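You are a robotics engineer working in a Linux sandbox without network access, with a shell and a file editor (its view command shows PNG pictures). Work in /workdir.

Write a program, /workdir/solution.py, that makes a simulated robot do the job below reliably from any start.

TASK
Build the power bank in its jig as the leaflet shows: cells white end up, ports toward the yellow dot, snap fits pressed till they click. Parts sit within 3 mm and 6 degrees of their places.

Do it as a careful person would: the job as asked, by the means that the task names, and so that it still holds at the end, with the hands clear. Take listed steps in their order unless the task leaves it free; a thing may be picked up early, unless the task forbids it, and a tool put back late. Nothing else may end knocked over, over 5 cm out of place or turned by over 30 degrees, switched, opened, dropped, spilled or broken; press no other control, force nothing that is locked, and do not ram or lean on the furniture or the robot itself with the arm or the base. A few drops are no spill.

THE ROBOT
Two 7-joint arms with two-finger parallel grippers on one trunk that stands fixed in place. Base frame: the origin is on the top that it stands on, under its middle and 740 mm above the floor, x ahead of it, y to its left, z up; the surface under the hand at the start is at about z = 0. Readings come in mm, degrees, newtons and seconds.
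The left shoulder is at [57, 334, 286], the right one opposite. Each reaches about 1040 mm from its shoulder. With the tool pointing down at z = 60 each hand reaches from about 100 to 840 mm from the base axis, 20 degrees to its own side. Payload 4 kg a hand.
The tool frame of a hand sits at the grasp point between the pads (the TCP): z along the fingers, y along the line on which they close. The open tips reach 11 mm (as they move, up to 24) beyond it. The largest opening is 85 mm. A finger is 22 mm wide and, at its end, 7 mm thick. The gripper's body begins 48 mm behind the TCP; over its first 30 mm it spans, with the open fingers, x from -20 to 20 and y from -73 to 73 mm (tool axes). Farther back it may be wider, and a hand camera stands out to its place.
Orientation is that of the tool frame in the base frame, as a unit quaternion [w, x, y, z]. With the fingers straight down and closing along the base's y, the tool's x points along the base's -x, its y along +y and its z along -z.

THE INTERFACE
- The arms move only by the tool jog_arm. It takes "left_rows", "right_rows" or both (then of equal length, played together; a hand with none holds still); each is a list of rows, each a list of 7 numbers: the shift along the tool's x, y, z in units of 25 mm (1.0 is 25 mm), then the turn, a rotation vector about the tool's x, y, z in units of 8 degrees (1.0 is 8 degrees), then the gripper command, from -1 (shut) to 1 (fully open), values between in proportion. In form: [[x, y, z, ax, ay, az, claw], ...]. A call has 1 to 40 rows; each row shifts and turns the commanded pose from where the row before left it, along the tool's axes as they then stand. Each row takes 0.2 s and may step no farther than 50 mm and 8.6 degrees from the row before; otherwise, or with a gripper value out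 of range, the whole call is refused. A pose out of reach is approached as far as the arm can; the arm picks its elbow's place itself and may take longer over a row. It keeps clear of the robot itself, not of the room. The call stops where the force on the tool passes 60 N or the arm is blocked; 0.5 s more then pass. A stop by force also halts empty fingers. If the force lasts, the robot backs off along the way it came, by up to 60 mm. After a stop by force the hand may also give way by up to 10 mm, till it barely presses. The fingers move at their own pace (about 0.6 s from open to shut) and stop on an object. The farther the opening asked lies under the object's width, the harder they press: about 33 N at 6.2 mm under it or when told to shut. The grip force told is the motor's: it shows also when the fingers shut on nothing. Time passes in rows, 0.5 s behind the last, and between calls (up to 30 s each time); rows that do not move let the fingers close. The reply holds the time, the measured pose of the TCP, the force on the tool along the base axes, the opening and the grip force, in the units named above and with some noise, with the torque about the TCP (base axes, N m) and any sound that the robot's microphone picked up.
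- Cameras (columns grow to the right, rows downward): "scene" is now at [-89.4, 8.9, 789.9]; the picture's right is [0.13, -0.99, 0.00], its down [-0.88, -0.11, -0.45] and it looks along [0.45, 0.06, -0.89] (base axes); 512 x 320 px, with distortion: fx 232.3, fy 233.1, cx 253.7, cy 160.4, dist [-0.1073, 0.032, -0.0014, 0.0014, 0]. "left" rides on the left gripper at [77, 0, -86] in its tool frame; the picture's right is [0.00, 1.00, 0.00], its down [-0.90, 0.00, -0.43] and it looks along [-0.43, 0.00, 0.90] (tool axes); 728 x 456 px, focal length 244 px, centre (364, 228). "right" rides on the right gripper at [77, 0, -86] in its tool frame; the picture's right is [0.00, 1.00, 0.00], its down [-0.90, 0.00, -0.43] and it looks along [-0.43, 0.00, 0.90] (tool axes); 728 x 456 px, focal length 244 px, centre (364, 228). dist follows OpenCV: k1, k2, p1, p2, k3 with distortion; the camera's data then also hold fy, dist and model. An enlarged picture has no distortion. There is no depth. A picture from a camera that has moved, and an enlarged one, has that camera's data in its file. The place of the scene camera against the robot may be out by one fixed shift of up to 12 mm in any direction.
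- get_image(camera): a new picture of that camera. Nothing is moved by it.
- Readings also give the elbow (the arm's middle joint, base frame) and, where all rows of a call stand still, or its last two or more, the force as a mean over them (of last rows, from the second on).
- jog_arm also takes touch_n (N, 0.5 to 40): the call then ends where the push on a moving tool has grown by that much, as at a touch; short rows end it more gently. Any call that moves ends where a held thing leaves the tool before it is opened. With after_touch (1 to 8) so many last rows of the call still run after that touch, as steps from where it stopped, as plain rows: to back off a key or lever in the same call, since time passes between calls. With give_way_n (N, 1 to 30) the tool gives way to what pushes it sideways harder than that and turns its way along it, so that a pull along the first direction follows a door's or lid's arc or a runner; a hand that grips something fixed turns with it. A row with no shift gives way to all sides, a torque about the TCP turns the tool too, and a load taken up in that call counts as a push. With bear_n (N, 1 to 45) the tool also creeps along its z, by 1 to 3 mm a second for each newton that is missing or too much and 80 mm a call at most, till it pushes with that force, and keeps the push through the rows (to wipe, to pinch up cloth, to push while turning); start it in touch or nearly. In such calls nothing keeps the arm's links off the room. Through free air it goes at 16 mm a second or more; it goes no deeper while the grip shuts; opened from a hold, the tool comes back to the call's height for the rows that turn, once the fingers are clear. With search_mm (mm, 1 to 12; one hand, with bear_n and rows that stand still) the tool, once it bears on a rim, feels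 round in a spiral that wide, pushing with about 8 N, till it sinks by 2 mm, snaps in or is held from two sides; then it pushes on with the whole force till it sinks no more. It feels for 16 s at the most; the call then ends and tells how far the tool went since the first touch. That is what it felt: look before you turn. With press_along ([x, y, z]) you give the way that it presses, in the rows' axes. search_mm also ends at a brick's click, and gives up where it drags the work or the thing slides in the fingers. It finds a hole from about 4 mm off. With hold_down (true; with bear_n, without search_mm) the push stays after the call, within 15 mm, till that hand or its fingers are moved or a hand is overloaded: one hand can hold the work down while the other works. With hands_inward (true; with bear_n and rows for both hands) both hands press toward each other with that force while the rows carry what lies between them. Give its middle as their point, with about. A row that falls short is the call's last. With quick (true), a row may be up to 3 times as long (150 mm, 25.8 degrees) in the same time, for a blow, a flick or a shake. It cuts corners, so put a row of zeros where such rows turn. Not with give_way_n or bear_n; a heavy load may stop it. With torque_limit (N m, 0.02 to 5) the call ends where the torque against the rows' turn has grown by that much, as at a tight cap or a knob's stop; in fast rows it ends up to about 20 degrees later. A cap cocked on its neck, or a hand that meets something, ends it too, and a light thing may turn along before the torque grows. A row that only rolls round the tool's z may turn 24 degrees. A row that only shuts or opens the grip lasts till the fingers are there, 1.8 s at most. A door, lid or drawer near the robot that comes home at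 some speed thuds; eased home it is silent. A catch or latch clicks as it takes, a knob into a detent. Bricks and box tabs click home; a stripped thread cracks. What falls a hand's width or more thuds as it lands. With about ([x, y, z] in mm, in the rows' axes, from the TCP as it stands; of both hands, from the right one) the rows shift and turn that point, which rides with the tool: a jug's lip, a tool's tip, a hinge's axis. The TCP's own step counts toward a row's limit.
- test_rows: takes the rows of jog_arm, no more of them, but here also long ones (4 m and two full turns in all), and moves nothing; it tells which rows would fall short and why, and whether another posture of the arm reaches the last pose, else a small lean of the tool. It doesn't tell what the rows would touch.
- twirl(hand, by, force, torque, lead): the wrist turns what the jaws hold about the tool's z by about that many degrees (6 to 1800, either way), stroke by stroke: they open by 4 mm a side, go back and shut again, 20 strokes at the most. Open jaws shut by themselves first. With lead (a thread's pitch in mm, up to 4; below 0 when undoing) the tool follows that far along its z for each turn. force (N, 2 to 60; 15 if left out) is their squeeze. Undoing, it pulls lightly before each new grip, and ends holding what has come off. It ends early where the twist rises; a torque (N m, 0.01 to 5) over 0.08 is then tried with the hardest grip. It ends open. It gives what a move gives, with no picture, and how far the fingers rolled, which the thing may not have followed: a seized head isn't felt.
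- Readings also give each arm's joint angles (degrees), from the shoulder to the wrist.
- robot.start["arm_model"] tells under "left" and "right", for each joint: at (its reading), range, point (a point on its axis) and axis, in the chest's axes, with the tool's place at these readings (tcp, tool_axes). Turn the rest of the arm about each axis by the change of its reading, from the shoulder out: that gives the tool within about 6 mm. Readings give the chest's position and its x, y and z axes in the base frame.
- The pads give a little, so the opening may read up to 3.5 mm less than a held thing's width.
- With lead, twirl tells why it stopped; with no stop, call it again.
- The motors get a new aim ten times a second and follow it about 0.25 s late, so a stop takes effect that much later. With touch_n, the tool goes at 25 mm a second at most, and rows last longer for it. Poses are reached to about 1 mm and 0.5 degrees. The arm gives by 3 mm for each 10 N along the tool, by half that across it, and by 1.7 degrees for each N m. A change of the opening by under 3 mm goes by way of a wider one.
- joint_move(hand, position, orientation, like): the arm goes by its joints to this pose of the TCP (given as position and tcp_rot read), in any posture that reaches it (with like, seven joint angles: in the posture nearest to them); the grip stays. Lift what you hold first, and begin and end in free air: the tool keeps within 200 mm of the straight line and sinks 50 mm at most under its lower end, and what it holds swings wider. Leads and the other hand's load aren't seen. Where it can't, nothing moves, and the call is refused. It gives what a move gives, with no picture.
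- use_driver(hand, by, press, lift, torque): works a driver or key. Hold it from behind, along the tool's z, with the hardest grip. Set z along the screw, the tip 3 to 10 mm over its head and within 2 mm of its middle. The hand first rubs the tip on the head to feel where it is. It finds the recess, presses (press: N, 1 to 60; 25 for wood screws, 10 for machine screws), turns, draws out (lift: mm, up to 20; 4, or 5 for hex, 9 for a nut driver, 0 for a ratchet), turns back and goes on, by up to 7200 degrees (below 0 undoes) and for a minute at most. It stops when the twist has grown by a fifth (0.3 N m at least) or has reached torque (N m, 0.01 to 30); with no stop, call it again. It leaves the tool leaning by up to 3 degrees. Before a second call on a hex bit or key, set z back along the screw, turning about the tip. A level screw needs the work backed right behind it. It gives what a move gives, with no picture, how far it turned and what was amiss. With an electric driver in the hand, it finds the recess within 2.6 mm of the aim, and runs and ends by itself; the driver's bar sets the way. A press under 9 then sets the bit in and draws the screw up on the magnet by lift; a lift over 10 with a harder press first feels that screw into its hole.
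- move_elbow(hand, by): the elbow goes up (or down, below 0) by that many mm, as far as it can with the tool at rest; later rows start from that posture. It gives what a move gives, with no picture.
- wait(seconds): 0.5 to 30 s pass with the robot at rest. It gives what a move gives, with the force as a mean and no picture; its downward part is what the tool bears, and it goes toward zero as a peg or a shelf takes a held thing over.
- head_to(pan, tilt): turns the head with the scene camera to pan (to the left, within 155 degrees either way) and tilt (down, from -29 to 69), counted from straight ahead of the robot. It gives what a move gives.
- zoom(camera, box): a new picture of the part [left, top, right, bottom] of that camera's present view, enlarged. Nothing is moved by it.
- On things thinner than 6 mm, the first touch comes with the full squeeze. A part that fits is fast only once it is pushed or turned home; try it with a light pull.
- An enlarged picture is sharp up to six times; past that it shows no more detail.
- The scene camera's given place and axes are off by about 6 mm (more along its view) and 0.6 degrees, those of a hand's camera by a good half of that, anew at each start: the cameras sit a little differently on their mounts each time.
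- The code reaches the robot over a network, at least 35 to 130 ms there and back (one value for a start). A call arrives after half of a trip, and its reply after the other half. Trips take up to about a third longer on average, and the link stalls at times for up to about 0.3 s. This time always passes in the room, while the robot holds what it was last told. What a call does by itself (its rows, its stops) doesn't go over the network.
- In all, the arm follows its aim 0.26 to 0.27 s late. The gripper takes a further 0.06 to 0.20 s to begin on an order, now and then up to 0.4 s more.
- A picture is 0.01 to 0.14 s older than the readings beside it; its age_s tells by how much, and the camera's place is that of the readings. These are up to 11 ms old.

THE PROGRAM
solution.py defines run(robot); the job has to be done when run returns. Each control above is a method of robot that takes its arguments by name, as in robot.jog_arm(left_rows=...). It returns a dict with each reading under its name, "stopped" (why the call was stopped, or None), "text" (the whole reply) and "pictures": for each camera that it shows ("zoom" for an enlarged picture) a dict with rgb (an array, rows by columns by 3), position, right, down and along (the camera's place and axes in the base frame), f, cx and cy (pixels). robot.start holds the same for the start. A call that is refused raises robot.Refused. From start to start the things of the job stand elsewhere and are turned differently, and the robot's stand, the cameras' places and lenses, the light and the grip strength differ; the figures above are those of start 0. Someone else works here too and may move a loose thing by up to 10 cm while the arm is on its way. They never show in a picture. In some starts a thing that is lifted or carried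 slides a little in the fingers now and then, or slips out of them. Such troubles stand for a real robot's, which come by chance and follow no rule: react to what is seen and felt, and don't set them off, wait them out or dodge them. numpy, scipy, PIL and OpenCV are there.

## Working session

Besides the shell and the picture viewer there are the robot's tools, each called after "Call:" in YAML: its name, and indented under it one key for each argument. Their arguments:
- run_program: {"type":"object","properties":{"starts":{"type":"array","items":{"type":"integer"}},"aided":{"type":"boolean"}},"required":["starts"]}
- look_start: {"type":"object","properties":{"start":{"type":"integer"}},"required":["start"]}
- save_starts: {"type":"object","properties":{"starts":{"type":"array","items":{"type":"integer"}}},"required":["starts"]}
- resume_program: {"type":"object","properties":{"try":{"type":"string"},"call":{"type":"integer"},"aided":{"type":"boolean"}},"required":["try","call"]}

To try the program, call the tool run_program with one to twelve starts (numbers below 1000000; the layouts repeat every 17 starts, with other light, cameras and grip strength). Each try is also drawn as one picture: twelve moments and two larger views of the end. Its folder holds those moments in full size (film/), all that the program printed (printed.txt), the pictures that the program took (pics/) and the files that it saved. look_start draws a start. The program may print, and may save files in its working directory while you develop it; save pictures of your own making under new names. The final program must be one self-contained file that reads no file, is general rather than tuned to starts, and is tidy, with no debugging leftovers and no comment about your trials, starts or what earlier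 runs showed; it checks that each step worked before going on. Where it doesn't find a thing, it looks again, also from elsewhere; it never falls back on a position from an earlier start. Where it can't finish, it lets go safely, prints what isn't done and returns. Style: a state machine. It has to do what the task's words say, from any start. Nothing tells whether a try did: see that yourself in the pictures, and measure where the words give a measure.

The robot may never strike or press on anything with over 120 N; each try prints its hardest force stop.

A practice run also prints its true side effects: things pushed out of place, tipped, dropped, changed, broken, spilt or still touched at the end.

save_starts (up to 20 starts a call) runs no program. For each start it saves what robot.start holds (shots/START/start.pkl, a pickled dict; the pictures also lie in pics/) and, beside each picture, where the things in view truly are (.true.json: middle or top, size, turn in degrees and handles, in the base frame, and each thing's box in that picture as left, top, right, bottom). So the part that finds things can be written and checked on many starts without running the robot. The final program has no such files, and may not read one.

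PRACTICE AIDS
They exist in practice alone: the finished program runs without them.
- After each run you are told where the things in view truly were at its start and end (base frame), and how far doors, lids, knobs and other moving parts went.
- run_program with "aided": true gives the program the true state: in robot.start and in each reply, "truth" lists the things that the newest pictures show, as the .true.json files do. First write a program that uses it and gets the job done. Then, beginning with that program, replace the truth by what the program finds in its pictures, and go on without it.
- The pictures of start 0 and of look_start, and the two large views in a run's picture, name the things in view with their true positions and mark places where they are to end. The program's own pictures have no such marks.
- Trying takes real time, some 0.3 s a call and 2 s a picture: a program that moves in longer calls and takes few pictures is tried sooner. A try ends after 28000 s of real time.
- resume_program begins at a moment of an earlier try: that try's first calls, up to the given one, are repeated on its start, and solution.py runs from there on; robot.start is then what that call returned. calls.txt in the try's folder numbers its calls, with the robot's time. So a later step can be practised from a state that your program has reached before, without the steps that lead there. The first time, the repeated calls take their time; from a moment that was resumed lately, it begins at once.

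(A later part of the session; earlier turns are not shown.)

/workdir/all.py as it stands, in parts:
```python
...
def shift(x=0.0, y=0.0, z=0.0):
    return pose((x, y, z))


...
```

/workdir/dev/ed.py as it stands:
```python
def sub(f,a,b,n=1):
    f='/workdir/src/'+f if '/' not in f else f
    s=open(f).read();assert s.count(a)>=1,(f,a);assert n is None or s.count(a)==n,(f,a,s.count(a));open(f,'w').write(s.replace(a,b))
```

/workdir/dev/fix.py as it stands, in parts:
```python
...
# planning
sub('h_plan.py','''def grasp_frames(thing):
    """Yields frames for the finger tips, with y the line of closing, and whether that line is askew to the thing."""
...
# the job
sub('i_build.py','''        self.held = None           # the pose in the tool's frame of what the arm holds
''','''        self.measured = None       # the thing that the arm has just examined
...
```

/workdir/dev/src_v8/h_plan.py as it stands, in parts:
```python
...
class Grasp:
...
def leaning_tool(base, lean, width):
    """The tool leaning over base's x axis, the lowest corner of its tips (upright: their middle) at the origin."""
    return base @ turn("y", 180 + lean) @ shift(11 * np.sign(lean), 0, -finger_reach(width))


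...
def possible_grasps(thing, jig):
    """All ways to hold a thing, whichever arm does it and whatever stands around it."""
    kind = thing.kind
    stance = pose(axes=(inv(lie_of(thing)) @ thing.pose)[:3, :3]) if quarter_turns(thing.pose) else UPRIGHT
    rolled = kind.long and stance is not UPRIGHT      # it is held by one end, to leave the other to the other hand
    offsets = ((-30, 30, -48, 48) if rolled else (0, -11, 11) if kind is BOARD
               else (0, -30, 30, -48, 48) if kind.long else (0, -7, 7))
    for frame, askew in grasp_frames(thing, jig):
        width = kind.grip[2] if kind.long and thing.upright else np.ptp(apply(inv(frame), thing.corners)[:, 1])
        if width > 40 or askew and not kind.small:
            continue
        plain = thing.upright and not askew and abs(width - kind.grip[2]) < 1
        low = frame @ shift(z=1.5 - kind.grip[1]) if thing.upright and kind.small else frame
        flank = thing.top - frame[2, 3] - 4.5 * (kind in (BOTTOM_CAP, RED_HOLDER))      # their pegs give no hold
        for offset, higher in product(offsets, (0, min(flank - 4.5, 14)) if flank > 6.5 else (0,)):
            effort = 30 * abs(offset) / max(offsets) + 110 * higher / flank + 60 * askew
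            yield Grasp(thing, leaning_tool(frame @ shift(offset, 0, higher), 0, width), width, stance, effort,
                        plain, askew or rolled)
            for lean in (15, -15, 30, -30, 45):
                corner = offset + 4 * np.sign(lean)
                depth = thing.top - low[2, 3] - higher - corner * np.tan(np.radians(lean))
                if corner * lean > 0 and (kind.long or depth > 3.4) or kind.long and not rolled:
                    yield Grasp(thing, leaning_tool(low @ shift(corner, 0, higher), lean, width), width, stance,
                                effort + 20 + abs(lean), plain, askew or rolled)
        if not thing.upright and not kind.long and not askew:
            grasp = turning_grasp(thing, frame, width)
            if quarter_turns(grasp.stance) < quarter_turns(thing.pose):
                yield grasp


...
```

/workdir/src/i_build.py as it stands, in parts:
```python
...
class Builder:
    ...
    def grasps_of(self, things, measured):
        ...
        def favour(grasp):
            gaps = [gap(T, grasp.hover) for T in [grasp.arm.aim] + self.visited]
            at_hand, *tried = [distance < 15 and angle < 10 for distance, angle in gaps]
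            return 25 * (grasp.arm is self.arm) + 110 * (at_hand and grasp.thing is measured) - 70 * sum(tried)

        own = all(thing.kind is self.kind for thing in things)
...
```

```bash
cd /workdir; cat dev/log.py dev/r.py dev/build.sh dev/ed.py dev/lg.sh; cat dev/dry.py
```

```text
# ---- development only
import pickle, time as _time, zlib, traceback
np.set_printoptions(precision=2, suppress=True, linewidth=200)
LOG = open('log.txt', 'w'); VIEWS = []; CUR = {}
def L(*a): print(*a, file=LOG, flush=True)
_print = print
def print(*a, **k):
    _print(*a, **k)
    if 'file' not in k: _print('   PRINT', *a, file=LOG, flush=True)
def _wrap(owner, name, after):
    old = owner[name] if isinstance(owner, dict) else getattr(owner, name)
    def new(*a, **k):
        t = _time.time(); r = old(*a, **k); after(r, _time.time() - t, *a, **k); return r
    if isinstance(owner, dict): owner[name] = new
    else: setattr(owner, name, new)
def _th(t): return '%s %s yaw %.1f tilt %.1f lvl %.1f s %.2f' % (t.kind.name, t.middle.round(1), heading(t.kind.lengthwise(t.pose)), np.degrees(np.arccos(np.clip(t.pose[2, 2], -1, 1))), t.level, t.score)
def _call(r, dt, arm, control, **k):
    CUR['n'] = CUR.get('n', 0) + 1
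    if r.get('truth'): CUR['truth'] = r['truth']
    if control == 'test_rows':
        if 'every row is in reach' not in r['text']: L('     #%d test_rows' % CUR['n'], arm.side, r['text'][:230].replace('\n', ' '))
        return
    opts = {a: b for a, b in k.items() if a in ('touch_n', 'bear_n', 'give_way_n', 'search_mm')}
    if control in ('jog_arm', 'joint_move', 'move_elbow') or r.get('heard'):
        rows = k.get(arm.side + '_rows', [])
        L('     #%d %.1f %s %s n=%d' % (CUR['n'], r.get('time', 0), arm.side[0], control[:5], len(rows)), opts or '', arm.now[:3, 3], 'w %.1f' % arm.width, 'F', arm.reading('force'), ('HEARD ' + str(r['heard'])) if r.get('heard') else '', (r['stopped'] or '')[:200], ('E', arm.reading('elbow').round().tolist(), arm.reading('joint angles').round().tolist()) if control == 'move_elbow' or r['stopped'] and not opts else ('Q', arm.joints.round().astype(int).tolist()) if control == 'joint_move' else '')
    if r.get('time', 0) > CUR.get('cap', 2200): raise SystemError('dev time cap')
_wrap(Arm, 'call', _call)
_c2 = Arm.call
def _call2(arm, control, **k):
    try: return _c2(arm, control, **k)
    except Trouble as t:
        L('     REFUSED', control, arm.side, 'at', arm.now[:3, 3], arm.joints.round().tolist(), {a: np.round(b, 2).tolist() for a, b in k.items() if a in ('position', 'orientation', 'like')}, t); raise
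Arm.call = _call2
def _view(r, dt, arm, picture):
    r.n = len(VIEWS)
    VIEWS.append(dict(side=arm.side, pic={**picture, 'rgb': cv2.imencode('.png', picture['rgb'])[1]}, tcp=arm.reading('position'), w=arm.width, err=arm.mount_error, hue=arm.mat_hue, state=CUR.get('state'), call=CUR.get('n'), truth=CUR.get('truth')))
    L('     view', r.n)
_wrap(Arm, 'view_of', _view)
CASES = []
def _dump(things): return [(t.kind.name, t.pose, t.score, t.examined) for t in things]
def _true(r):
    tr = sorted([t for t in CUR.get('truth') or [] if r.kind.name.split()[-2 if r.kind.name[-3:] in ('cap', 'der') else -1] in t['name'] and r.kind.name.split()[-1] in t['name']], key=lambda t: np.linalg.norm(t['centre'] - r.middle))[:1]
    return ''.join('TRUE %s yaw %s tilt %s' % (t['centre'], t.get('yaw'), t.get('tilt')) for t in tr)
def _measure(r, dt, thing, views, others, fallen=False):
    CASES.append(('measure', [v.n for v in views], _dump([thing]), _dump(others), _dump([r]), fallen)); L('   measure case', len(CASES) - 1, _th(thing), '->', _th(r), '%.1fs' % dt, _true(r))
_wrap(globals(), 'measure', _measure)
def _held(r, dt, kind, held, view):
    tr = [t for t in CUR.get('truth') or [] if kind.name.split()[-1] in t['name'] and np.linalg.norm(t['centre'] - apply(view.tool @ r.pose, kind.middle)) < 19]
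    for t in tr: L('   truly off', apply(inv(view.tool), t['centre']) - apply(r.pose, kind.middle), 'from grip', apply(inv(view.tool), t['centre']) - apply(held, kind.middle), 'tilt', t.get('tilt'))
    CASES.append(('held', [view.n], kind.name, held, r.pose)); D = inv(shift(z=16)) @ r.pose @ inv(held) @ shift(z=16)
    L('   held case', len(CASES) - 1, kind.name, 'moved', D[:3, 3], rotvec(D), 'support %.2f n %d %.1fs' % (r.support, r.count, dt))
_wrap(globals(), 'measure_held', _held)
_wrap(globals(), 'calibrate', lambda r, dt, *a: L('   calibrate', r[0][:3, 3], heading(r[0][:3, 0]), list(r[1].values()), r[2:], '%.1fs' % dt))
def _update(r, dt, bench, view, *a):
    new = [t for t in bench.loose if t not in CUR.get('loose', [])]; gone = [t for t in CUR.get('loose', []) if t not in bench.loose]
    CUR['loose'] = list(bench.loose); CASES.append(('update', [view.n], _dump(bench.others()), len(bench.built), [k.name for k in bench.fallen]))
    L('   update %.1fs' % dt, a[1:] or '', ''.join('\n      + ' + _th(t) + (' ' + _true(t) if t.kind in bench.fallen else '') for t in new), ''.join('\n      - ' + _th(t) for t in gone))
_wrap(Bench, 'update', _update)
def _state(name):
    old = getattr(Builder, name)
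    def new(self):
        CUR['state'] = name
        if self.bench: CUR['loose'] = list(self.bench.loose)
        L('%s %s t=%.0f real=%.0f cpu=%.0f' % (name.upper(), '%s@%d' % (self.kind.name, len(self.steps)) if self.steps else '', self.arms[0].readings['time'], _time.time() - CUR['t0'], _time.process_time()))
        r = old(self); g = self.grasp
        if name == 'choose' and g and r in (State.EXAMINE, State.TAKE):
            L('   grasp', g.arm.side, _th(g.thing), 'tool', g.tool[:3, 3], 'yaw %.0f lean %.0f open %.0f w %.1f detours %d cost %.0f' % (tool_yaw(g.tool), np.degrees(np.arcsin(g.tool[2, 0])), g.opening, g.width, g.detours, g.cost))
        if name == 'carry' and self.seat is not None: L('   goal', self.seat[:3, 3], 'tool z %.2f' % (self.seat @ inv(self.held))[2, 3])
        if name == 'press': L('   press home z %.2f' % (PLATE_TOP + self.bench.excess + self.kind.seat + self.kind.press[1] + finger_reach(self.kind.press[2])), self.sounds)
        return r
    setattr(Builder, name, new)
for _s in State:
    if _s is not State.DONE: _state(_s.value)
def run(robot):
    CUR['t0'] = _time.time(); CUR['truth'] = robot.start.get('truth')
    if 'prepare' in globals(): prepare(robot)
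    try: Builder(robot).run()
    except SystemError: print('dev time cap')
    except Exception: L(traceback.format_exc()); raise
    finally: pickle.dump((VIEWS, CASES), open('data.pkl', 'wb'))
from dv import *
K={k.name:k for k in LEAFLET_STEPS+FIXTURES+(JIG,LEAFLET,PILLAR)}
class Run:
    def __init__(s,name):
        f=glob.glob('/workdir/runs/*%s*/data.pkl'%name)[-1];s.V,s.C=pickle.load(open(f,'rb'))[:2]
        s.err={d['side']:d['err'] for d in s.V}
    def view(s,n):
        d=s.V[n];pic={**d['pic'],'rgb':cv2.imdecode(d['pic']['rgb'],1)}
        return View(pic,d['tcp'],d['w'],s.err[d['side']],d['hue'])
def things(l): return [Thing(K[n],T,sc,ex) for n,T,sc,ex in l]
class Fake:
    class Refused(Exception): pass
    n=0
    def test_rows(s,**k): Fake.n+=1;return {'text':'every row is in reach'}
def builder(R,case,layout):
    th=things(R.C[case][2]);V=[R.view(n) for n,d in enumerate(R.V) if d['state']=='survey' and d['tcp'][2]>350 and d['call']]
    up=Bench.update;Bench.update=lambda *a:None;B=Bench(th[0],V);Bench.update=up
    rest=th[5:];B.built=[t for t in rest if t.score==1.0 and not t.examined];B.loose=[t for t in rest if t not in B.built]
    f=Fake();f.start=pickle.load(open(f'/workdir/shots/{layout}/start.pkl','rb'));b=Builder(f);b.bench=B;b.planner=Planner(B,b.arms);b.steps=b.steps[len(B.built):]
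    for a in b.arms: put(a,b.planner.stations[a])
    return b
def put(a,T,q=None):
    a.aim=T;a.readings[a.side+'_joint angles']=a.posture(T) if q is None else q
    x,y,z,w=Rotation.from_matrix(T[:3,:3]).as_quat();a.readings[a.side+'_position']=T[:3,3];a.readings[a.side+'_tcp_rot']=[w,x,y,z]
def dls(a,q,goal,step=8):
    """min-norm prediction of a jog"""
    start=a.tool_at(q);n=int(max(gap(start,goal)[0]/step,1))+1;q=q.astype(float).copy()
    for k in range(1,n+1):
        T=blend(start,goal,k/n)
        for it in range(2):
            F=a.tool_at(q);err=lambda A,B:np.r_[B[:3,3]-A[:3,3],A[:3,:3]@rotvec(inv(A)@B)*5]
            J=np.array([err(F,a.tool_at(q+.1*e))*10 for e in np.eye(7)]).T
            q+=J.T@np.linalg.solve(J@J.T+1e-3*np.eye(6),err(F,T))
    return q
#!/bin/bash
cd /workdir; cat src/[a-y]_*.py "$@" > solution.py; python3 -m py_compile solution.py
def sub(f,a,b,n=1):
    f='/workdir/src/'+f if '/' not in f else f
    s=open(f).read();assert s.count(a)>=1,(f,a);assert n is None or s.count(a)==n,(f,a,s.count(a));open(f,'w').write(s.replace(a,b))
#!/bin/bash
# lg.sh run from_pattern lines
awk -v p="$2" 'f||$0~p{f=1;print}' runs/$1/log.txt | grep -v "^     view\|update 0\.[0-9]s *$" | head -${3:-80} | sed 's/stopped in row \([0-9]*\) ([a-z]* hand): the force on the tool changed.*/TOUCH \1/; s/jog_a/j/; s/  */ /g; s/ real=.*//; s/ yaw 0.0 tilt 0.0//g; s/tilt 0.0 lvl 0.0 //g; s/touch_n/t/; s/, .give_way_n.: 1//' | cut -c1-${4:-160}
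"""offline dry run: fake robot and perception, real planner and state machine"""
import os
os.environ['OMP_NUM_THREADS']=os.environ['OPENBLAS_NUM_THREADS']='1'
import dv as G
from r import *
import time,traceback
cv2.setNumThreads(1)
LAY=pickle.load(open('lay.pkl','rb'));START=pickle.load(open('/workdir/shots/0/start.pkl','rb'))
LIM=np.array([175,126,175,145,175,117,175])
def th(t): return '%s %s yaw %.0f tilt %.0f' % (t.kind.name, t.middle.round(), heading(t.kind.lengthwise(t.pose)), np.degrees(np.arccos(np.clip(t.pose[2, 2], -1, 1))))
def links(a,q):
    A,B,C,D=(q*a.senses)[:4];E=a.shoulder+apply(turn('z',A)@turn('y',B),[0,a.sign*11.8,421]);T=a.tool_at(q);W=a.wrist(T)+a.shoulder
    return np.r_[np.linspace(a.shoulder,E,12)[3:],np.linspace(E,W,10),np.linspace(W,apply(T,[0,0,-100]),6)]
class FV:
    def __init__(s,arm,points,margin):
        s.tool=arm.now;s.cam=s.tool@CAMERA_MOUNT;s.eye=s.cam[:3,3];s.n=0
        l=apply(inv(s.cam),points);d=np.maximum(l[:,2:],30);p=l[:,:2]/d*CAMERA_F+np.divide(CAMERA_SIZE,2);pad=margin/d*CAMERA_F
        lo,hi=(p-pad).min(0),(p+pad).max(0);half=np.clip(max((hi-lo)/CAMERA_SIZE),1/6,1)*np.divide(CAMERA_SIZE,2);m=np.clip((lo+hi)/2,half,CAMERA_SIZE-half);s.lo,s.hi=m-half,m+half;s.hand=hand_prisms(arm.width)
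    def sees(s,t):
        l=apply(inv(s.cam),t.corners)
        if l[:,2].min()<20: return False
        p=l[:,:2]/l[:,2:]*CAMERA_F+np.divide(CAMERA_SIZE,2);ok=np.all((p>s.lo)&(p<s.hi),1)
        for h in s.hand: ok&=~h.hides(apply(inv(s.tool),t.corners),CAMERA_MOUNT[:3,3],0)
        return ok.mean()>.5 and t.hidden_share(s.eye,[o for o in W.all() if o is not t])<.6
class World:
    class Refused(Exception): pass
    def all(s): return s.fixed+s.built+s.loose
    def note(s,*a):
        s.log.append('%5.0f '%s.t+' '.join(map(str,a)))
    def event(s,k,*a):
        if k not in s.events or s.verbose: s.note('!!',k,*a)
        s.events.add(k)
    def reply(s,stopped=None,heard=None):
        r={'time':s.t,'stopped':stopped,'heard':heard,'text':'every row is in reach'}
        for a in s.arms:
            T=s.T[a];x,y,z,w=Rotation.from_matrix(T[:3,:3]).as_quat();q=s.q[a]
            r.update({a.side+'_position':T[:3,3].copy(),a.side+'_tcp_rot':[w,x,y,z],a.side+'_joint angles':q.copy(),a.side+'_gripper_width':s.w[a],a.side+'_elbow':links(a,q)[9]})
        return r
    def load(s,a): return next((t for t,h in s.held.items() if a in h),None)
    def check(s,a,T,q,kind):
        t=s.load(a);b=next(x for x in s.arms if x is not a)
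        if t: t.pose=T@s.held[t][a]
        hand=hand_boxes(s.w[a]);P=T[:3,3]
        for o in s.all():
            if o is t or o in s.held or (o.kind is not LEAFLET and np.linalg.norm(o.middle[:2]-P[:2])>450): continue
            if room_for(T,hand,o.surface)<.3 and s.state not in('insert','press') and not (s.state in('take','detour') and (o is s.b.grasp.thing or o.overlaps(s.b.grasp.thing) and o.kind is s.b.grasp.thing.kind or o is s.last)): s.event('hand-'+('part' if o in s.loose else o.kind.name[:7]),kind,s.state,a.side,P.round(),th(o))
            if t and s.state not in('insert',) and kind=='joint' and room_for(t.pose,bounding_box(t.kind.corners),o.surface)<.3: s.event('load-hit',s.state,P.round(),th(o))
        pts=apply(T,box_corners(hand));L=links(a,q);ah,ri,le=s.extent
        if pts[:,2].min()<-.5: s.event('hand-mat',kind,s.state,P.round())
        if pts[:,0].max()>ah or pts[:,1].min()<ri or L[:,0].max()>ah-45 or L[:,1].min()<ri+45: s.event('wall',kind,s.state,a.side,P.round())
        if cKDTree(L).query(s.fixed[1].surface)[0].min()<50: s.event('link-leaflet',kind,s.state,P.round())
        if L[:,2].min()<110 and any(cKDTree(L).query(o.surface)[0].min()<50 for o in s.built+s.loose if o not in s.held) or L[:,2].min()<48: s.event('link-low',kind,s.state,P.round())
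        d=np.linalg.norm(L[:,:2]-(-15,0),axis=1).min()
        if d<100: s.event('pole',kind,s.state,a.side,P.round(),round(d))
        d=cKDTree(np.r_[L,pts]).query(links(b,s.q[b]))[0].min()
        if d<95 and s.state!='hand_over': s.event('arms',kind,s.state,a.side,P.round(),round(d))
        if (abs(q)>LIM).any(): s.event('limit',kind,s.state,a.side,q.round())
    def joint_move(s,hand,position,orientation,like):
        a=s.arm[hand];w,x,y,z=orientation;T=pose(position,Rotation.from_quat([x,y,z,w]).as_matrix());q=s.q[a];p=np.array(like)
        if gap(a.tool_at(p),T)[0]>1: p=dls(a,p,T)
        for qq in np.linspace(q,p,int(abs(p-q).max()/5)+2)[1:]: s.check(a,a.tool_at(qq),qq,'joint')
        s.t+=.6+abs(p-q).max()/20;s.q[a],s.T[a]=p,T;s.check(a,T,p,'joint');return s.reply()
    def jog_arm(s,left_rows=None,right_rows=None,touch_n=None,**k):
        a=s.arms[left_rows is None];rows=left_rows or right_rows;T,q=s.T[a],s.q[a];stopped=None
        s.fingers(a,(rows[0][6]+1)*42.5);t=s.load(a)
        for r in rows:
            N=T@twist(np.array(r[:6])*([25]*3+[8]*3));s.t+=.2
            if touch_n and t and apply(N@s.held[t][a],t.kind.corners)[:,2].min()<-.5: stopped='as much as was asked';break
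            T=N
            if gap(a.tool_at(q),T)[0]>12 or r is rows[-1]: q=dls(a,q,T,25);s.check(a,T,q,'jog')
        s.T[a],s.q[a]=T,q;s.t+=.6
        if t: t.pose=T@s.held[t][a]
        return s.reply(stopped)
    def fingers(s,a,opening):
        t=s.load(a);T=s.T[a]
        if t and opening>s.w[a]+1:
            del s.held[t][a];s.w[a]=opening;s.last=t
            if not s.held[t]:
                del s.held[t]
                if s.state!='insert': s.land(t)
        elif not t:
            if opening<1 and s.state in('take','hand_over'):
                for o in s.loose:
                    p=apply(inv(T),o.surface);p=p[(abs(p[:,0])<11)&(p[:,2]<24)&(p[:,2]>-14)&(abs(p[:,1])<s.w[a]/2)]
                    if len(p):
                        w=s.b.grasp.width if s.state=='take' else o.kind.size[1]
                        s.held.setdefault(o,{})[a]=inv(T)@o.pose;s.w[a]=w-.3;return
            s.w[a]=opening
    def land(s,t):
        if t.level>3: s.event('let fall',th(t))
        best=max((UPRIGHT,*t.kind.tumbled,*[inv(x) for x in t.kind.tumbled]),key=lambda R:R[2,:3]@t.pose[2,:3])
        if not t.kind.symmetry and abs(t.pose[2,2])<.5: up=t.pose[2,:3]*(1,1,0);up/=np.linalg.norm(up)
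        else: up=best[2,:3]
        R=pose(axes=Rotation.align_vectors([0,0,1],t.pose[:3,:3]@up)[0].as_matrix())@pose(axes=t.pose[:3,:3]);t.pose=shift(*t.middle[:2])@resting(t.kind,R)
        s.note('lies',th(t))
    def test_rows(s,**k): return {'text':'every row is in reach'}
    def wait(s,seconds): s.t+=seconds;return s.reply()
    def move_elbow(s,hand,by):
        a=s.arm[hand];p=a.posture(s.T[a]);s.t+=2
        if p is not None: s.q[a]=p
        return s.reply()
def noisy(t,d,score,ex=False):
    m=shift(*t.middle);return Thing(t.kind,m@flat(*W.rng.normal(0,d,2),0,W.rng.normal(0,d))@inv(m)@t.pose,score,ex)
def twin(t,r=16): return min((o for o in W.loose if o.kind is t.kind and np.linalg.norm(o.middle-t.middle)<r),key=lambda o:np.linalg.norm(o.middle-t.middle),default=None)
def look(arm,points=None,margin=10.,box=None): arm.rest();return FV(arm,points,margin)
Arm.look=look
def update(B,v):
    for t in list(B.loose):
        if not twin(t) and v.sees(t): B.loose.remove(t)
    for t in W.loose:
        if t not in W.held and t.kind in LEAFLET_STEPS and B.open_places(t.kind) and B.holds(t.middle) and v.sees(t) and not any(o.kind is t.kind and o.overlaps(t) for o in B.loose): B._note(noisy(t,1.,.85))
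Bench.update=update
def fmeasure(t,views,others,fallen=False):
    o=twin(t)
    if o and not any(v.sees(o) for v in views) and CURB[0]==t: W.event('blind',th(t))
    return noisy(o,.3,.85,True) if o else Thing(t.kind,t.pose,.2,True)
CURB=[None]
G.measure=fmeasure;G.bare_share=lambda t,v:0. if twin(t) else 1.;G.shows_seated=lambda *a:True
G.measure_held=lambda kind,held,v:Fit(W.held[W.load(W.b.arm)][W.b.arm],.9,100)
def insert(b):
    arm,kind=b.arm,b.kind;tool=b.seat@inv(b.held);t=W.load(arm);arm.settle(shift(z=max(arm.aim[2,3]-tool[2,3],0))@tool);arm.follow([tool],12);b.let_go();arm.rise(kind.size[2]+10 if kind is not CELL else 70)
    if not b.bench.is_seated(t): W.event('not seated',th(t))
    W.loose.remove(t);W.built.append(t);return State.ADVANCE
Builder.insert=insert
def wrapstate(name):
    old=getattr(Builder,name)
    def new(b):
        W.state=name;W.count[name]=W.count.get(name,0)+1;c=time.process_time();r=old(b);g=b.grasp
        W.note(name,'->',r.name,'cpu %.1f'%(time.process_time()-c),(g.arm.side,th(g.thing),'yaw %.0f lean %.0f w %.0f det %d cost %.0f'%(tool_yaw(g.tool),np.degrees(np.arcsin(g.tool[2,0])),g.width,g.detours,g.cost)) if name=='choose' and r in(State.EXAMINE,State.TAKE) else '')
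        return r
    setattr(Builder,name,new)
for st in State:
    if st is not State.DONE: wrapstate(st.value)
G.print=lambda *a:W.note('PRINT',*a)
def free_pose(kind,tilt,centre,spread_,gapmin,others,B,rng,yaw=None):
    for n in range(400):
        r=spread_*np.sqrt(rng.uniform())*(1+n/100);ang=rng.uniform(0,6.28);p=centre[:2]+r*np.array([np.cos(ang),np.sin(ang)])
        t=Thing(kind,flat(*p,0,rng.uniform(0,360) if yaw is None else yaw)@resting(kind,tilt))
        if not B.holds(t.middle) or t.corners[:,0].min()<10 or t.corners[:,0].max()>B.extent[0]-40: continue
        l=others[1]
        if abs(apply(inv(l.pose),t.corners)[:,1]).min()<215 and apply(inv(l.pose),t.corners)[:,0].max()>-gapmin: continue
        if all(t.distance_to(o)>gapmin for o in others if np.linalg.norm(o.middle[:2]-p)<330): return t
def scenario(seed,mode,verbose=False):
    """mode: moved / fallen / full"""
    global W
    rng=np.random.default_rng(seed);W=World();W.rng=rng;W.verbose=verbose;W.t=0;W.log=[];W.events=set();W.held={};W.count={};W.last=None;W.start=START;W.state=''
    dump,extent,n=LAY[seed%17];ts=things(dump);jig=ts[0];W.extent=jig.middle[[0,1,1]]+(365,-666,660)
    B=Bench.__new__(Bench);G.find_leaflet=lambda *a:ts[1];Bench._mat_extent=lambda *a:W.extent+rng.uniform(-15,5,3)*(1,-1,1);B.__init__(jig,[])
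    b=W.b=Builder(W);b.bench=B;b.planner=Planner(B,b.arms);W.arms=b.arms;W.arm={a.side:a for a in b.arms};W.fixed=list(B.fixed)
    B.loose=[t for t in ts[5:]];keep=B.likely_parts()+[t for t in B.loose if t.kind in FIXTURES];W.loose=[]
    for t in sorted(keep,key=lambda t:t.kind not in FIXTURES):
        if t.kind in FIXTURES or t.score>.7 and all(t.distance_to(o)>3 for o in W.fixed+W.loose if o.kind not in FIXTURES): W.loose.append(Thing(t.kind,t.pose))
    for kind in LEAFLET_STEPS:
        while sum(t.kind is kind for t in W.loose)<len(kind.places): W.loose.append(free_pose(kind,UPRIGHT,jig.middle+(-60,-150,0),200,15,W.fixed+W.loose,B,rng))
    for k,t in enumerate(W.loose):
        if t.kind in (BOARD,CELL,STOPPER) and any(o.kind in FIXTURES and t.distance_to(o)<3 for o in W.loose): t.pose=shift(z={BOARD:12,CELL:4,STOPPER:4}[t.kind]-t.level)@t.pose
    B.loose=[];k=0 if mode=='full' else int(rng.choice([0,1,2,4,7,8,9,10,11,12,13,14,15,16] if isinstance(mode,str) else mode[1]))
    mode=mode if isinstance(mode,str) else mode[0]
    if mode=='fallen' and k==11: k=15
    for kind in b.steps[:k]:
        W.loose.remove(next(t for t in W.loose if t.kind is kind));B.build_in(kind)
    b.steps=b.steps[k:];W.built=list(B.built);kind=b.kind
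    for t in list(W.loose):     # what the first steps would have cleared away from the stack
        if k>1 and t.kind in LEAFLET_STEPS and (t.distance_to(jig)<3 or t.kind in LATE_PARTS and t.distance_to(B.finished)<55):
            W.loose.remove(t);W.loose.append(free_pose(t.kind,UPRIGHT,jig.middle+(-150,0,0),200,30,W.all()+[Thing(JIG,jig.pose@shift(0,y)) for y in(-40,40)],B,rng))
    B.loose=[noisy(t,1.2,.9) for t in W.loose];W.T,W.q,W.w={},{},{}
    for a in b.arms: T=b.planner.stations[a];W.T[a],W.q[a],W.w[a]=T,a.posture(T),30.;a.aim=T;a.opening=30.
    b.arms[0].readings.update(W.reply());b.arm=b.arms[0];t=None
    if mode!='full':
        old=[t for t in W.loose if t.kind is kind][-1];W.loose.remove(old);seen=next(o for o in B.loose if o.kind is kind and o.overlaps(old))
        if mode=='moved': t=free_pose(kind,UPRIGHT,old.middle,100,6,W.all(),B,rng)
        else:
            tilts=(UPRIGHT,)+kind.tumbled if kind.long else kind.tumbled+(ON_END,);u=rng.uniform()
            t=free_pose(kind,tilts[rng.integers(len(tilts))],u*old.middle+(1-u)*jig.middle,70,2,W.all(),B,rng);B.fallen.add(kind)
        W.loose.append(t);B.loose.remove(seen)
        for o in [o for o in W.loose if o.kind is kind and o is not t]:    # the others of its kind are built in first
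            W.loose.remove(o);B.loose=[x for x in B.loose if x.kind is not kind];B.build_in(kind);W.built=list(B.built);b.steps.pop(0)
        B.loose.append(noisy(t,1.2,.8));b.steps=b.steps[:1];W.what=th(t);W.note('layout',seed%17,'jig',jig.middle.round(),W.what,'near',[(o.kind.name,round(t.distance_to(o))) for o in W.all() if o is not t and t.distance_to(o)<25])
    else: W.what='full'
    b.STATES_PER_STEP=b.budget=45;Builder.survey=lambda b:State.CHOOSE;c=time.process_time()
    try: b.run()
    except Exception: W.note(traceback.format_exc());W.events.add('CRASH')
    W.ok=not b.steps;W.cpu=time.process_time()-c
    return W
if __name__=='__main__':
    mode=sys.argv[1] if ':' not in sys.argv[1] else (sys.argv[1].split(':')[0],eval(sys.argv[1].split(':')[1]));seeds=eval(sys.argv[2])
    for seed in [seeds] if isinstance(seeds,int) else seeds:
        w=scenario(seed,mode,isinstance(seeds,int));tr=[l for l in w.log if 'PRINT' in l and 'built' not in l]
        sys.stdout.write('%d %s %s t=%.0f cpu=%.0f ex %d det %d ho %d se %d tr %d %s\n'%(seed,'ok' if w.ok else 'FAIL',w.what,w.t,w.cpu,*[w.count.get(k,0) for k in('examine','detour','hand_over','search')],len(tr),sorted(w.events) or ''));sys.stdout.flush()
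        if isinstance(seeds,int): sys.stdout.write('\n'.join(w.log)+'\n')
```

```bash
cd /workdir; ls runs | tail -24; ls runs/035_start126 | head; grep -n "" runs/035_start126/log.txt | tail -60 | cut -c1-220
```

```text
033_start113
033_start114
033_start115
033_start116
034_start117
034_start118
034_start119
034_start120
034_start129
034_start130
034_start132
034_start133
035_start121
035_start122
035_start123
035_start124
035_start125
035_start126
035_start127
035_start128
035_start131
035_start134
035_start135
035_start136
calls.txt
data.pkl
film
film.png
log.txt
pics
printed.txt
solution.py
1291:     #947 1489.8 r jog_a n=1  [ 219.7 -279.9  295.7] w 18.9 F [0.4 0.4 1.3]   
1292:     #948 1491.9 r joint n=0  [ 430.4 -279.6  294.3] w 18.9 F [-0.7  0.3 -0.5]   ('Q', [8, 10, 0, 98, 0, 72, -8])
1293:     #949 1492.7 r jog_a n=1  [ 430.3 -279.5  290.4] w 18.9 F [1.4 0.7 0.1]   
1294:     view 134
1295:   update 2.0s   
1296:CHOOSE charge board@8 t=1494 real=2048 cpu=191
1297:SEARCH charge board@8 t=1494 real=2048 cpu=191
1298:     #952 1496.9 r jog_a n=1  [ 429.8 -279.7  291.2] w 18.9 F [ 0.5  0.3 -0.2]   
1299:     #953 1500.3 r joint n=0  [168.9 -54.3 290.4] w 18.9 F [1.  0.2 0.1]   ('Q', [51, 0, -17, 109, 0, 70, -38])
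1300:     #954 1501.1 r jog_a n=1  [169.7 -54.7 289.3] w 18.9 F [0.3 0.5 0.1]   
1301:     view 135
1302:   update 1.1s   
1303:CHOOSE charge board@8 t=1502 real=2058 cpu=192
1304:SEARCH charge board@8 t=1502 real=2058 cpu=192
1305:     #957 1504.4 r jog_a n=1  [169.3 -54.7 292.7] w 18.9 F [-0.4  0.2  1.3]   
1306:     #958 1506.6 r joint n=0  [430.6 -20.  293.2] w 18.9 F [ 1.1 -0.5  0.8]   ('Q', [39, 25, -1, 78, 0, 78, -40])
1307:     #959 1507.4 r jog_a n=1  [430.4 -19.7 289.7] w 18.9 F [-0.6 -0.2 -0.6]   
1308:     view 136
1309:   update 0.8s   
1310:CHOOSE charge board@8 t=1508 real=2066 cpu=193
1311:SEARCH charge board@8 t=1508 real=2066 cpu=193
1312:     #962 1510.6 r jog_a n=1  [430.4 -19.6 293.4] w 18.9 F [0.2 0.8 0.1]   
1313:     #963 1516.6 r joint n=0  [ 159.7 -539.8  292.8] w 18.9 F [0.2 0.5 0.9]   ('Q', [-61, -9, 3, 118, 1, 72, 64])
1314:     #964 1517.4 r jog_a n=1  [ 159.9 -539.6  289.7] w 18.9 F [ 0.4 -0.6 -0.7]   
1315:     view 137
1316:   update 1.7s   
1317:CHOOSE charge board@8 t=1518 real=2078 cpu=195
1318:SEARCH charge board@8 t=1518 real=2078 cpu=195
1319:     #967 1521.4 r jog_a n=1  [ 161.  -539.7  294. ] w 18.9 F [-0.1 -0.1  1. ]   
1320:     #968 1524.1 r joint n=0  [ 430.1 -539.4  293.5] w 18.9 F [-0.5  0.7  0. ]   ('Q', [-30, 17, 0, 89, 0, 74, 30])
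1321:     #969 1524.9 r jog_a n=1  [ 429.1 -539.9  289.3] w 18.9 F [-1.1  0.6  0.6]   
1322:     view 138
1323:   update 0.4s   
1324:CHOOSE charge board@8 t=1526 real=2086 cpu=196
1325:SEARCH charge board@8 t=1526 real=2086 cpu=196
1326:     #972 1527.6 r jog_a n=1  [ 429.5 -539.6  293.3] w 18.9 F [0.3 0.  0.4]   
1327:     #973 1533.4 r joint n=0  [ 365.8 -586.8  340.5] w 18.9 F [-0.9  0.   0.2]   ('Q', [-42, 12, -2, 86, 0, 81, 130])
1328:     #974 1543.6 l joint n=0  [169.7 204.8 293.2] w 19.4 F [-0.2 -0.1  0.2]   ('Q', [48, -19, 0, 124, 0, 75, -78])
1329:     #975 1544.6 l jog_a n=1  [169.6 205.9 289.5] w 19.4 F [0.5 0.  0.2]   
1330:     view 139
1331:   update 0.4s   
1332:CHOOSE charge board@8 t=1546 real=2105 cpu=197
1333:SEARCH charge board@8 t=1546 real=2105 cpu=197
1334:     #978 1547.2 l jog_a n=1  [168.7 205.3 293.8] w 19.4 F [ 0.8 -0.6 -0.4]   
1335:     #979 1551.3 l joint n=0  [430.4 240.4 294.1] w 19.4 F [-0.5  0.2  0.4]   ('Q', [15, 11, 2, 96, 0, 72, -13])
1336:     #980 1552.1 l jog_a n=1  [430.3 240.5 289.8] w 19.4 F [-1.3 -0.2 -0.8]   
1337:     view 140
1338:   update 1.0s   
1339:CHOOSE charge board@8 t=1553 real=2115 cpu=198
1340:SEARCH charge board@8 t=1553 real=2115 cpu=198
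1341:     #983 1555.8 l joint n=0  [427.6 199.8 283.4] w 19.4 F [ 0.  -0.1  0.2]   ('Q', [18, 13, -2, 96, 1, 71, -5])
1342:     #984 1559.5 l joint n=0  [334.4   0.2 208.3] w 19.4 F [ 0.2 -0.3  1. ]   ('Q', [49, 22, -2, 98, 1, 60, 39])
1343:     #985 1560.4 l jog_a n=1  [335.8   0.9 200.8] w 19.4 F [-0.3 -0.4  0.3]   
1344:     view 141
1345:   update 0.1s   
1346:WITHDRAW charge board@8 t=1562 real=2124 cpu=198
1347:     #988 1562.6 l jog_a n=1  [335.8   0.8 209.8] w 19.4 F [ 0.3 -0.2 -0.2]   
1348:     #989 1566.6 l joint n=0  [454.5 412.7 340.5] w 19.4 F [-0.2 -0.3  0.1]   ('Q', [-11, 12, 2, 86, 0, 81, 102])
1349:     #990 1567.7 l joint n=0  [446.6 433.9 340.5] w 19.4 F [-0.6 -0.7  0. ]   ('Q', [-13, 12, 2, 87, 0, 81, 106])
1350:   PRINT Not built in: charge board, torch reflector, sleeve, top cap, torch lens, button, dust stopper, dust stopper.
```

```bash
cd /workdir/dev; cat > x.py <<'E'
from ed import sub
sub('h_plan.py','''                        plain, askew or rolled)
            for lean in''','''                        plain, askew or rolled)
            if low is not frame and not higher:      # a deeper hold, for a part that is only moved aside
                yield Grasp(thing, leaning_tool(low @ shift(offset), 0, width), width, stance, effort, False, askew)
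            for lean in''')
sub('i_build.py','''            return 25 * (grasp.arm is self.arm) + 110 * (at_hand and grasp.thing is measured) - 70 * sum(tried)
''','''            return (25 * (grasp.arm is self.arm) + 110 * (at_hand and grasp.thing is measured) - 70 * sum(tried)
                    - 220 * (grasp.plain and not own))
''')
E
python3 x.py; cd ..; dev/build.sh dev/log.py; grep -n "^CHOOSE charge board\|^TAKE charge\|PRINT" runs/035_start126/log.txt | head -40 | cut -c1-200; cat dev/exp.py | head -60; cat dev/drop.py
```

```text
86:   PRINT CARRY: stopped (left hand): the held thing left the tool; the commanded pose is now the measured one
234:   PRINT CARRY: stopped (left hand): the held thing left the tool; the commanded pose is now the measured one
457:   PRINT CARRY: stopped in row 2 (left hand): the held thing left the tool; the commanded pose is now the measured one
493:   PRINT CARRY: stopped (left hand): the held thing left the tool; the commanded pose is now the measured one
669:   PRINT CARRY: stopped (left hand): the held thing left the tool; the commanded pose is now the measured one
689:   PRINT The red cell holder is not where it was seen.
789:CHOOSE charge board@8 t=888 real=1330 cpu=91
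803:CHOOSE charge board@8 t=900 real=1349 cpu=95
805:TAKE charge board@8 t=900 real=1349 cpu=95
815:   PRINT CARRY: stopped (right hand): the held thing left the tool; the commanded pose is now the measured one
830:CHOOSE charge board@8 t=921 real=1376 cpu=97
844:CHOOSE charge board@8 t=935 real=1398 cpu=103
846:TAKE charge board@8 t=935 real=1398 cpu=103
854:   PRINT CARRY: the charge board left the fingers
865:CHOOSE charge board@8 t=957 real=1424 cpu=105
877:CHOOSE charge board@8 t=971 real=1445 cpu=111
879:TAKE charge board@8 t=971 real=1445 cpu=111
887:   PRINT CARRY: the charge board left the fingers
898:CHOOSE charge board@8 t=992 real=1467 cpu=112
910:CHOOSE charge board@8 t=1006 real=1489 cpu=118
912:TAKE charge board@8 t=1006 real=1489 cpu=118
920:   PRINT CARRY: the charge board left the fingers
931:CHOOSE charge board@8 t=1029 real=1514 cpu=120
945:CHOOSE charge board@8 t=1043 real=1534 cpu=126
947:TAKE charge board@8 t=1043 real=1534 cpu=126
955:   PRINT CARRY: the charge board left the fingers
964:CHOOSE charge board@8 t=1064 real=1558 cpu=127
978:CHOOSE charge board@8 t=1079 real=1578 cpu=133
980:TAKE charge board@8 t=1079 real=1579 cpu=133
986:   PRINT TAKE: the fingers did not shut on the charge board
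988:CHOOSE charge board@8 t=1090 real=1589 cpu=133
997:CHOOSE charge board@8 t=1100 real=1604 cpu=134
1009:   PRINT The charge board is not where it was seen.
1014:CHOOSE charge board@8 t=1119 real=1628 cpu=141
1021:CHOOSE charge board@8 t=1126 real=1639 cpu=141
1028:CHOOSE charge board@8 t=1130 real=1644 cpu=141
1036:CHOOSE charge board@8 t=1136 real=1652 cpu=142
1042:CHOOSE charge board@8 t=1142 real=1659 cpu=142
1049:CHOOSE charge board@8 t=1148 real=1667 cpu=144
1056:CHOOSE charge board@8 t=1157 real=1676 cpu=145


_press = Builder.press
def _ramp_press(self):
    arm, kind, sounds = self.arm, self.kind, self.sounds
    x, height, opening, least = kind.press
    def near(x, z): return min((self.bench.seat(kind) @ tool_down(x, 0, z, yaw) for yaw in (0, 180)), key=lambda T: gap(arm.aim, T)[1])
    def touch(x):
        home = near(x, height + finger_reach(opening)); arm.set_fingers(opening)
        arm.settle(shift(z=6) @ home, 1.3); t = arm.feel(shift(z=-3) @ home, 2, 0.6); return home, t
    if kind.snaps and not self.has_clicked():
        home, t = touch(x)
        felt = arm.now[2, 3] - home[2, 3]
        if t and felt < kind.entry - 0.8:
            f = 0
            for f in () if self.has_clicked() else (4, 6, 8, 10, 13, 16, 20, 24):
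                z = arm.bear(f) - home[2, 3]
                if self.has_clicked(): break
            print('RAMP', kind.name, 'felt %.1f' % felt, 'force', f, 'now %.1f' % (arm.now[2, 3] - home[2, 3]), sounds)
        arm.rise(6)
    if kind is not TOP_CAP or not self.has_clicked() or getattr(self, 'tested', False): return _press(self)
    self.tested = True
    ok = self.has_clicked
    def mark(tag, n): print('   ', tag, sounds[n:], 'F', arm.reading('force'), 'z %.1f w %.1f' % (arm.now[2, 3], arm.width)); return len(sounds)
    def straddle(z):
        g = near(0, z + finger_reach(27.9)); arm.set_fingers(40); arm.settle(near(0, 16 + finger_reach(27.9))); arm.settle(g); return g
    def recover():
        n = len(sounds)
        g = straddle(5); arm.set_fingers(0); n = mark('grip cap', n)
        held = arm.feel(shift(z=3) @ g, 5, 0.5); arm.rest(0.6); n = mark('held back' if held else 'came free', n)
        arm.settle(g); arm.bear(8); n = mark('down', n); arm.set_fingers(40); n = mark('open', n)
        if not ok():
            g = straddle(-15)
            arm.feel(g @ shift(0, 9), 1.5, 0.4); n = mark('side touch', n); arm.settle(g); n = mark('back', n)
        if not ok():
            arm.set_fingers(26.5); arm.rest(0.5); n = mark('soft squeeze', n)
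            if not ok(): arm.bear(6); n = mark('soft bear', n)
            arm.set_fingers(40); n = mark('open', n)
        if not ok():
            arm.settle(g); arm.set_fingers(0); arm.rest(0.5); n = mark('squeeze', n)
            if not ok(): arm.bear(10); n = mark('bear', n)
            arm.set_fingers(40); n = mark('open', n)
        arm.settle(near(0, 17 + finger_reach(27.9)))
        home, _ = touch(6); n = mark('touch top', n); arm.bear(12, lift=7); n = mark('press top', n)
        return ok()
    def down(x, forces):
        home, _ = touch(x)
        for f in forces:
            arm.jog([[0] * 6 + [arm.claw]] * 7, bear_n=f, give_way_n=1); F = arm.reading('force'); z = arm.now[2, 3]; arm.aim_at(arm.now)
            if not ok(): break
        print('DOWN', x, f, F, z, 'holds' if ok() else 'POP'); arm.rise(7)
    def side(forces):
        g = straddle(5)
        arm.feel(g @ shift(0, 9), 1.5, 0.4)
        for f in forces if ok() else (0,):
            if f: arm.jog([[0] * 6 + [arm.claw]] * 6, bear_n=f, press_along=[0, 1, 0])
            F = arm.reading('force')
            if not ok(): break
        print('SIDE', f, F, 'holds' if ok() else 'POP'); arm.aim_at(g); arm.settle(near(0, 17 + finger_reach(27.9)))
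    for test in (lambda: down(6, (16, 20, 24, 32, 40, 45)), lambda: down(42, (10, 14, 18, 24, 32, 40)), lambda: side((2, 3, 4, 5, 6.5, 8))):

PLAN = {}; EX = []; H = {'flip': None, 'target': None}
KINDS = {k.name: k for k in LEAFLET_STEPS}
def prepare(robot):
    PLAN.update({k: list(v) for k, v in PLANS.get(tuple(robot.start['left_position']), {}).items()}); CUR['cap'] = PLAN.pop('cap', [1900])[0]
    EX.extend(PLAN.pop('exercise', [])); H['ex'] = bool(EX); H['rng'] = np.random.default_rng(int(abs(robot.start['left_position'][0]) * 10))
    L('PLAN', PLAN, EX)
def _flip(t): return Thing(t.kind, t.pose @ shift(*t.kind.middle) @ turn('x', 180) @ shift(*-t.kind.middle), t.score, t.examined)
_m = measure
def measure(thing, views, others, fallen=False):
    b = H['b']; k = thing.kind
    if k is b.kind and CUR['state'] == 'examine' and PLAN.get(k.name, [0])[:1] == ['flip'] and thing.overlaps(b.grasp.thing):
        PLAN[k.name].pop(0); H['flip'] = k; H['others'] = [t.middle for t in b.bench.parts(k) if t.score > .7]; L('DEV FLIP', k.name)
    if H['flip'] is not k or not thing.overlaps(b.grasp.thing): return _m(thing, views, others, fallen)
    if k in (LENS, BUTTON):
        r = _m(thing, views, others, fallen); return _flip(r) if r.upright else r
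    return _flip(_m(_flip(thing) if thing.examined else thing, views, others, fallen))
_init = Builder.__init__
def _init2(self, robot):
    _init(self, robot); H['b'] = self
    if EX: self.steps = [KINDS[n] for n, _ in EX]; PLAN[EX[0][0]] = [EX[0][1]]; L('EXERCISE', EX[0])
Builder.__init__ = _init2
_next = Builder.next_things
def _next2(self):
    for things in _next(self):
        if H.get('others') and things and things[0].kind is self.kind and len(self.kind.places) > 1:
            things = [t for t in things if not t.upright and self.kind is CELL or all(np.linalg.norm(t.middle[:2] - p[:2]) > 12 for p in H['others'])]
        yield things
Builder.next_things = _next2
_detour = Builder.detour
def _detour2(self):
    r = _detour(self)
    if H['flip'] is self.grasp.thing.kind and self.bench.loose[-1].upright:
        self.bench.fallen.add(H['flip']); H['flip'] = None; self.budget = 100; self.visited = []; L('DEV FLIPPED')
    return r
Builder.detour = _detour2
def _next_exercise(self, word):
    L('EXERCISE', word, EX.pop(0), 't=%.0f' % self.arms[0].readings['time']); self.steps.pop(0); H['others'] = H['flip'] = None
    self.bench.fallen.clear(); self.bench.rejected.clear(); self.budget, self.jams, self.lookouts, self.visited = 100, 0, [], []
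    if EX: PLAN.clear(); PLAN[EX[0][0]] = [EX[0][1]]; L('EXERCISE', EX[0])
_choose = Builder.choose
def _choose2(self):
    if H['ex'] and EX and self.budget < 55: _next_exercise(self, 'FAILED')
    return _choose(self)
Builder.choose = _choose2
_advance = Builder.advance
def _advance2(self): H['others'] = None; return _advance(self)
Builder.advance = _advance2
_carry = Builder.carry
def _carry2(self):
    arm, kind, rng = self.arm, self.grasp.thing.kind, H['rng']
    mode = (PLAN.get(kind.name) or [None])[0]
    if kind is not self.kind or self.grasp.detours or H['flip']: return _carry(self)
    if isinstance(mode, tuple):
        PLAN[kind.name].pop(0); height, deg = mode; self.seat = None; self.check_hold()
        for n, place in enumerate(islice(self.planner.resting_places(replace(self.grasp, detours=2), self.held), 60)):
            a = rng.uniform(0, 6.28) if not kind.long else rng.choice([0, np.pi]) + rng.uniform(-.3, .3); d = deg * (1 - n / 70)
            tool = place @ inv(self.held) @ twist([0, 0, 0, d * np.cos(a), d * np.sin(a), 0]); tool[2, 3] += height
            way = arm.reaches(tool) and off_the_mat(tool, 40) and self.route(arm, tool)
            if way: break
        else: L('DEV no drop pose'); return State.CARRY
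        L('DEV DROP', kind.name, mode, 'deg %.0f' % d); H['others'] = [t.middle for t in self.bench.parts(kind) if t.score > .7]
        _travel(self, arm, tool, way); arm.jog([[0] * 6 + [float(np.clip((self.grasp.width + 20) / 42.5 - 1, -1, 1))]] * 4)
        arm.opening = self.grasp.width + 20; arm.rise(25); arm.set_fingers(0)
        raise Trouble('DEV drop')
    if not H['ex']: return _carry(self)
    self.check_hold(); arm.rise(30); self.look_in_hand(); self.grasp.detours = 1
    r = self.detour(); _next_exercise(self, 'DONE'); return r
Builder.carry = _carry2
_travel = Builder.travel
def _drop_travel(self, arm, goal, poses=None):
    if CUR['state'] != 'carry' or self.held is None or not PLAN.get(self.grasp.thing.kind.name) or H['flip']: return _travel(self, arm, goal, poses)
    kind = self.grasp.thing.kind; mode = PLAN[kind.name].pop(0)
    if not isinstance(mode, float): return _travel(self, arm, goal, poses)
    L('DEV DROP', kind.name, mode); wide = float(np.clip((self.grasp.width + 14) / 42.5 - 1, -1, 1))
    rows = arm.rows(poses); k = int(mode * len(rows))
    arm.jog((rows[:k] + [r[:6] + [wide] for r in rows[k:k + 2]] + [[0] * 6 + [wide]] * 3)[:40])
    arm.lose_aim(); arm.opening = self.grasp.width + 14; arm.rise(25); arm.set_fingers(0)
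    raise Trouble('DEV drop')
Builder.travel = _drop_travel
```

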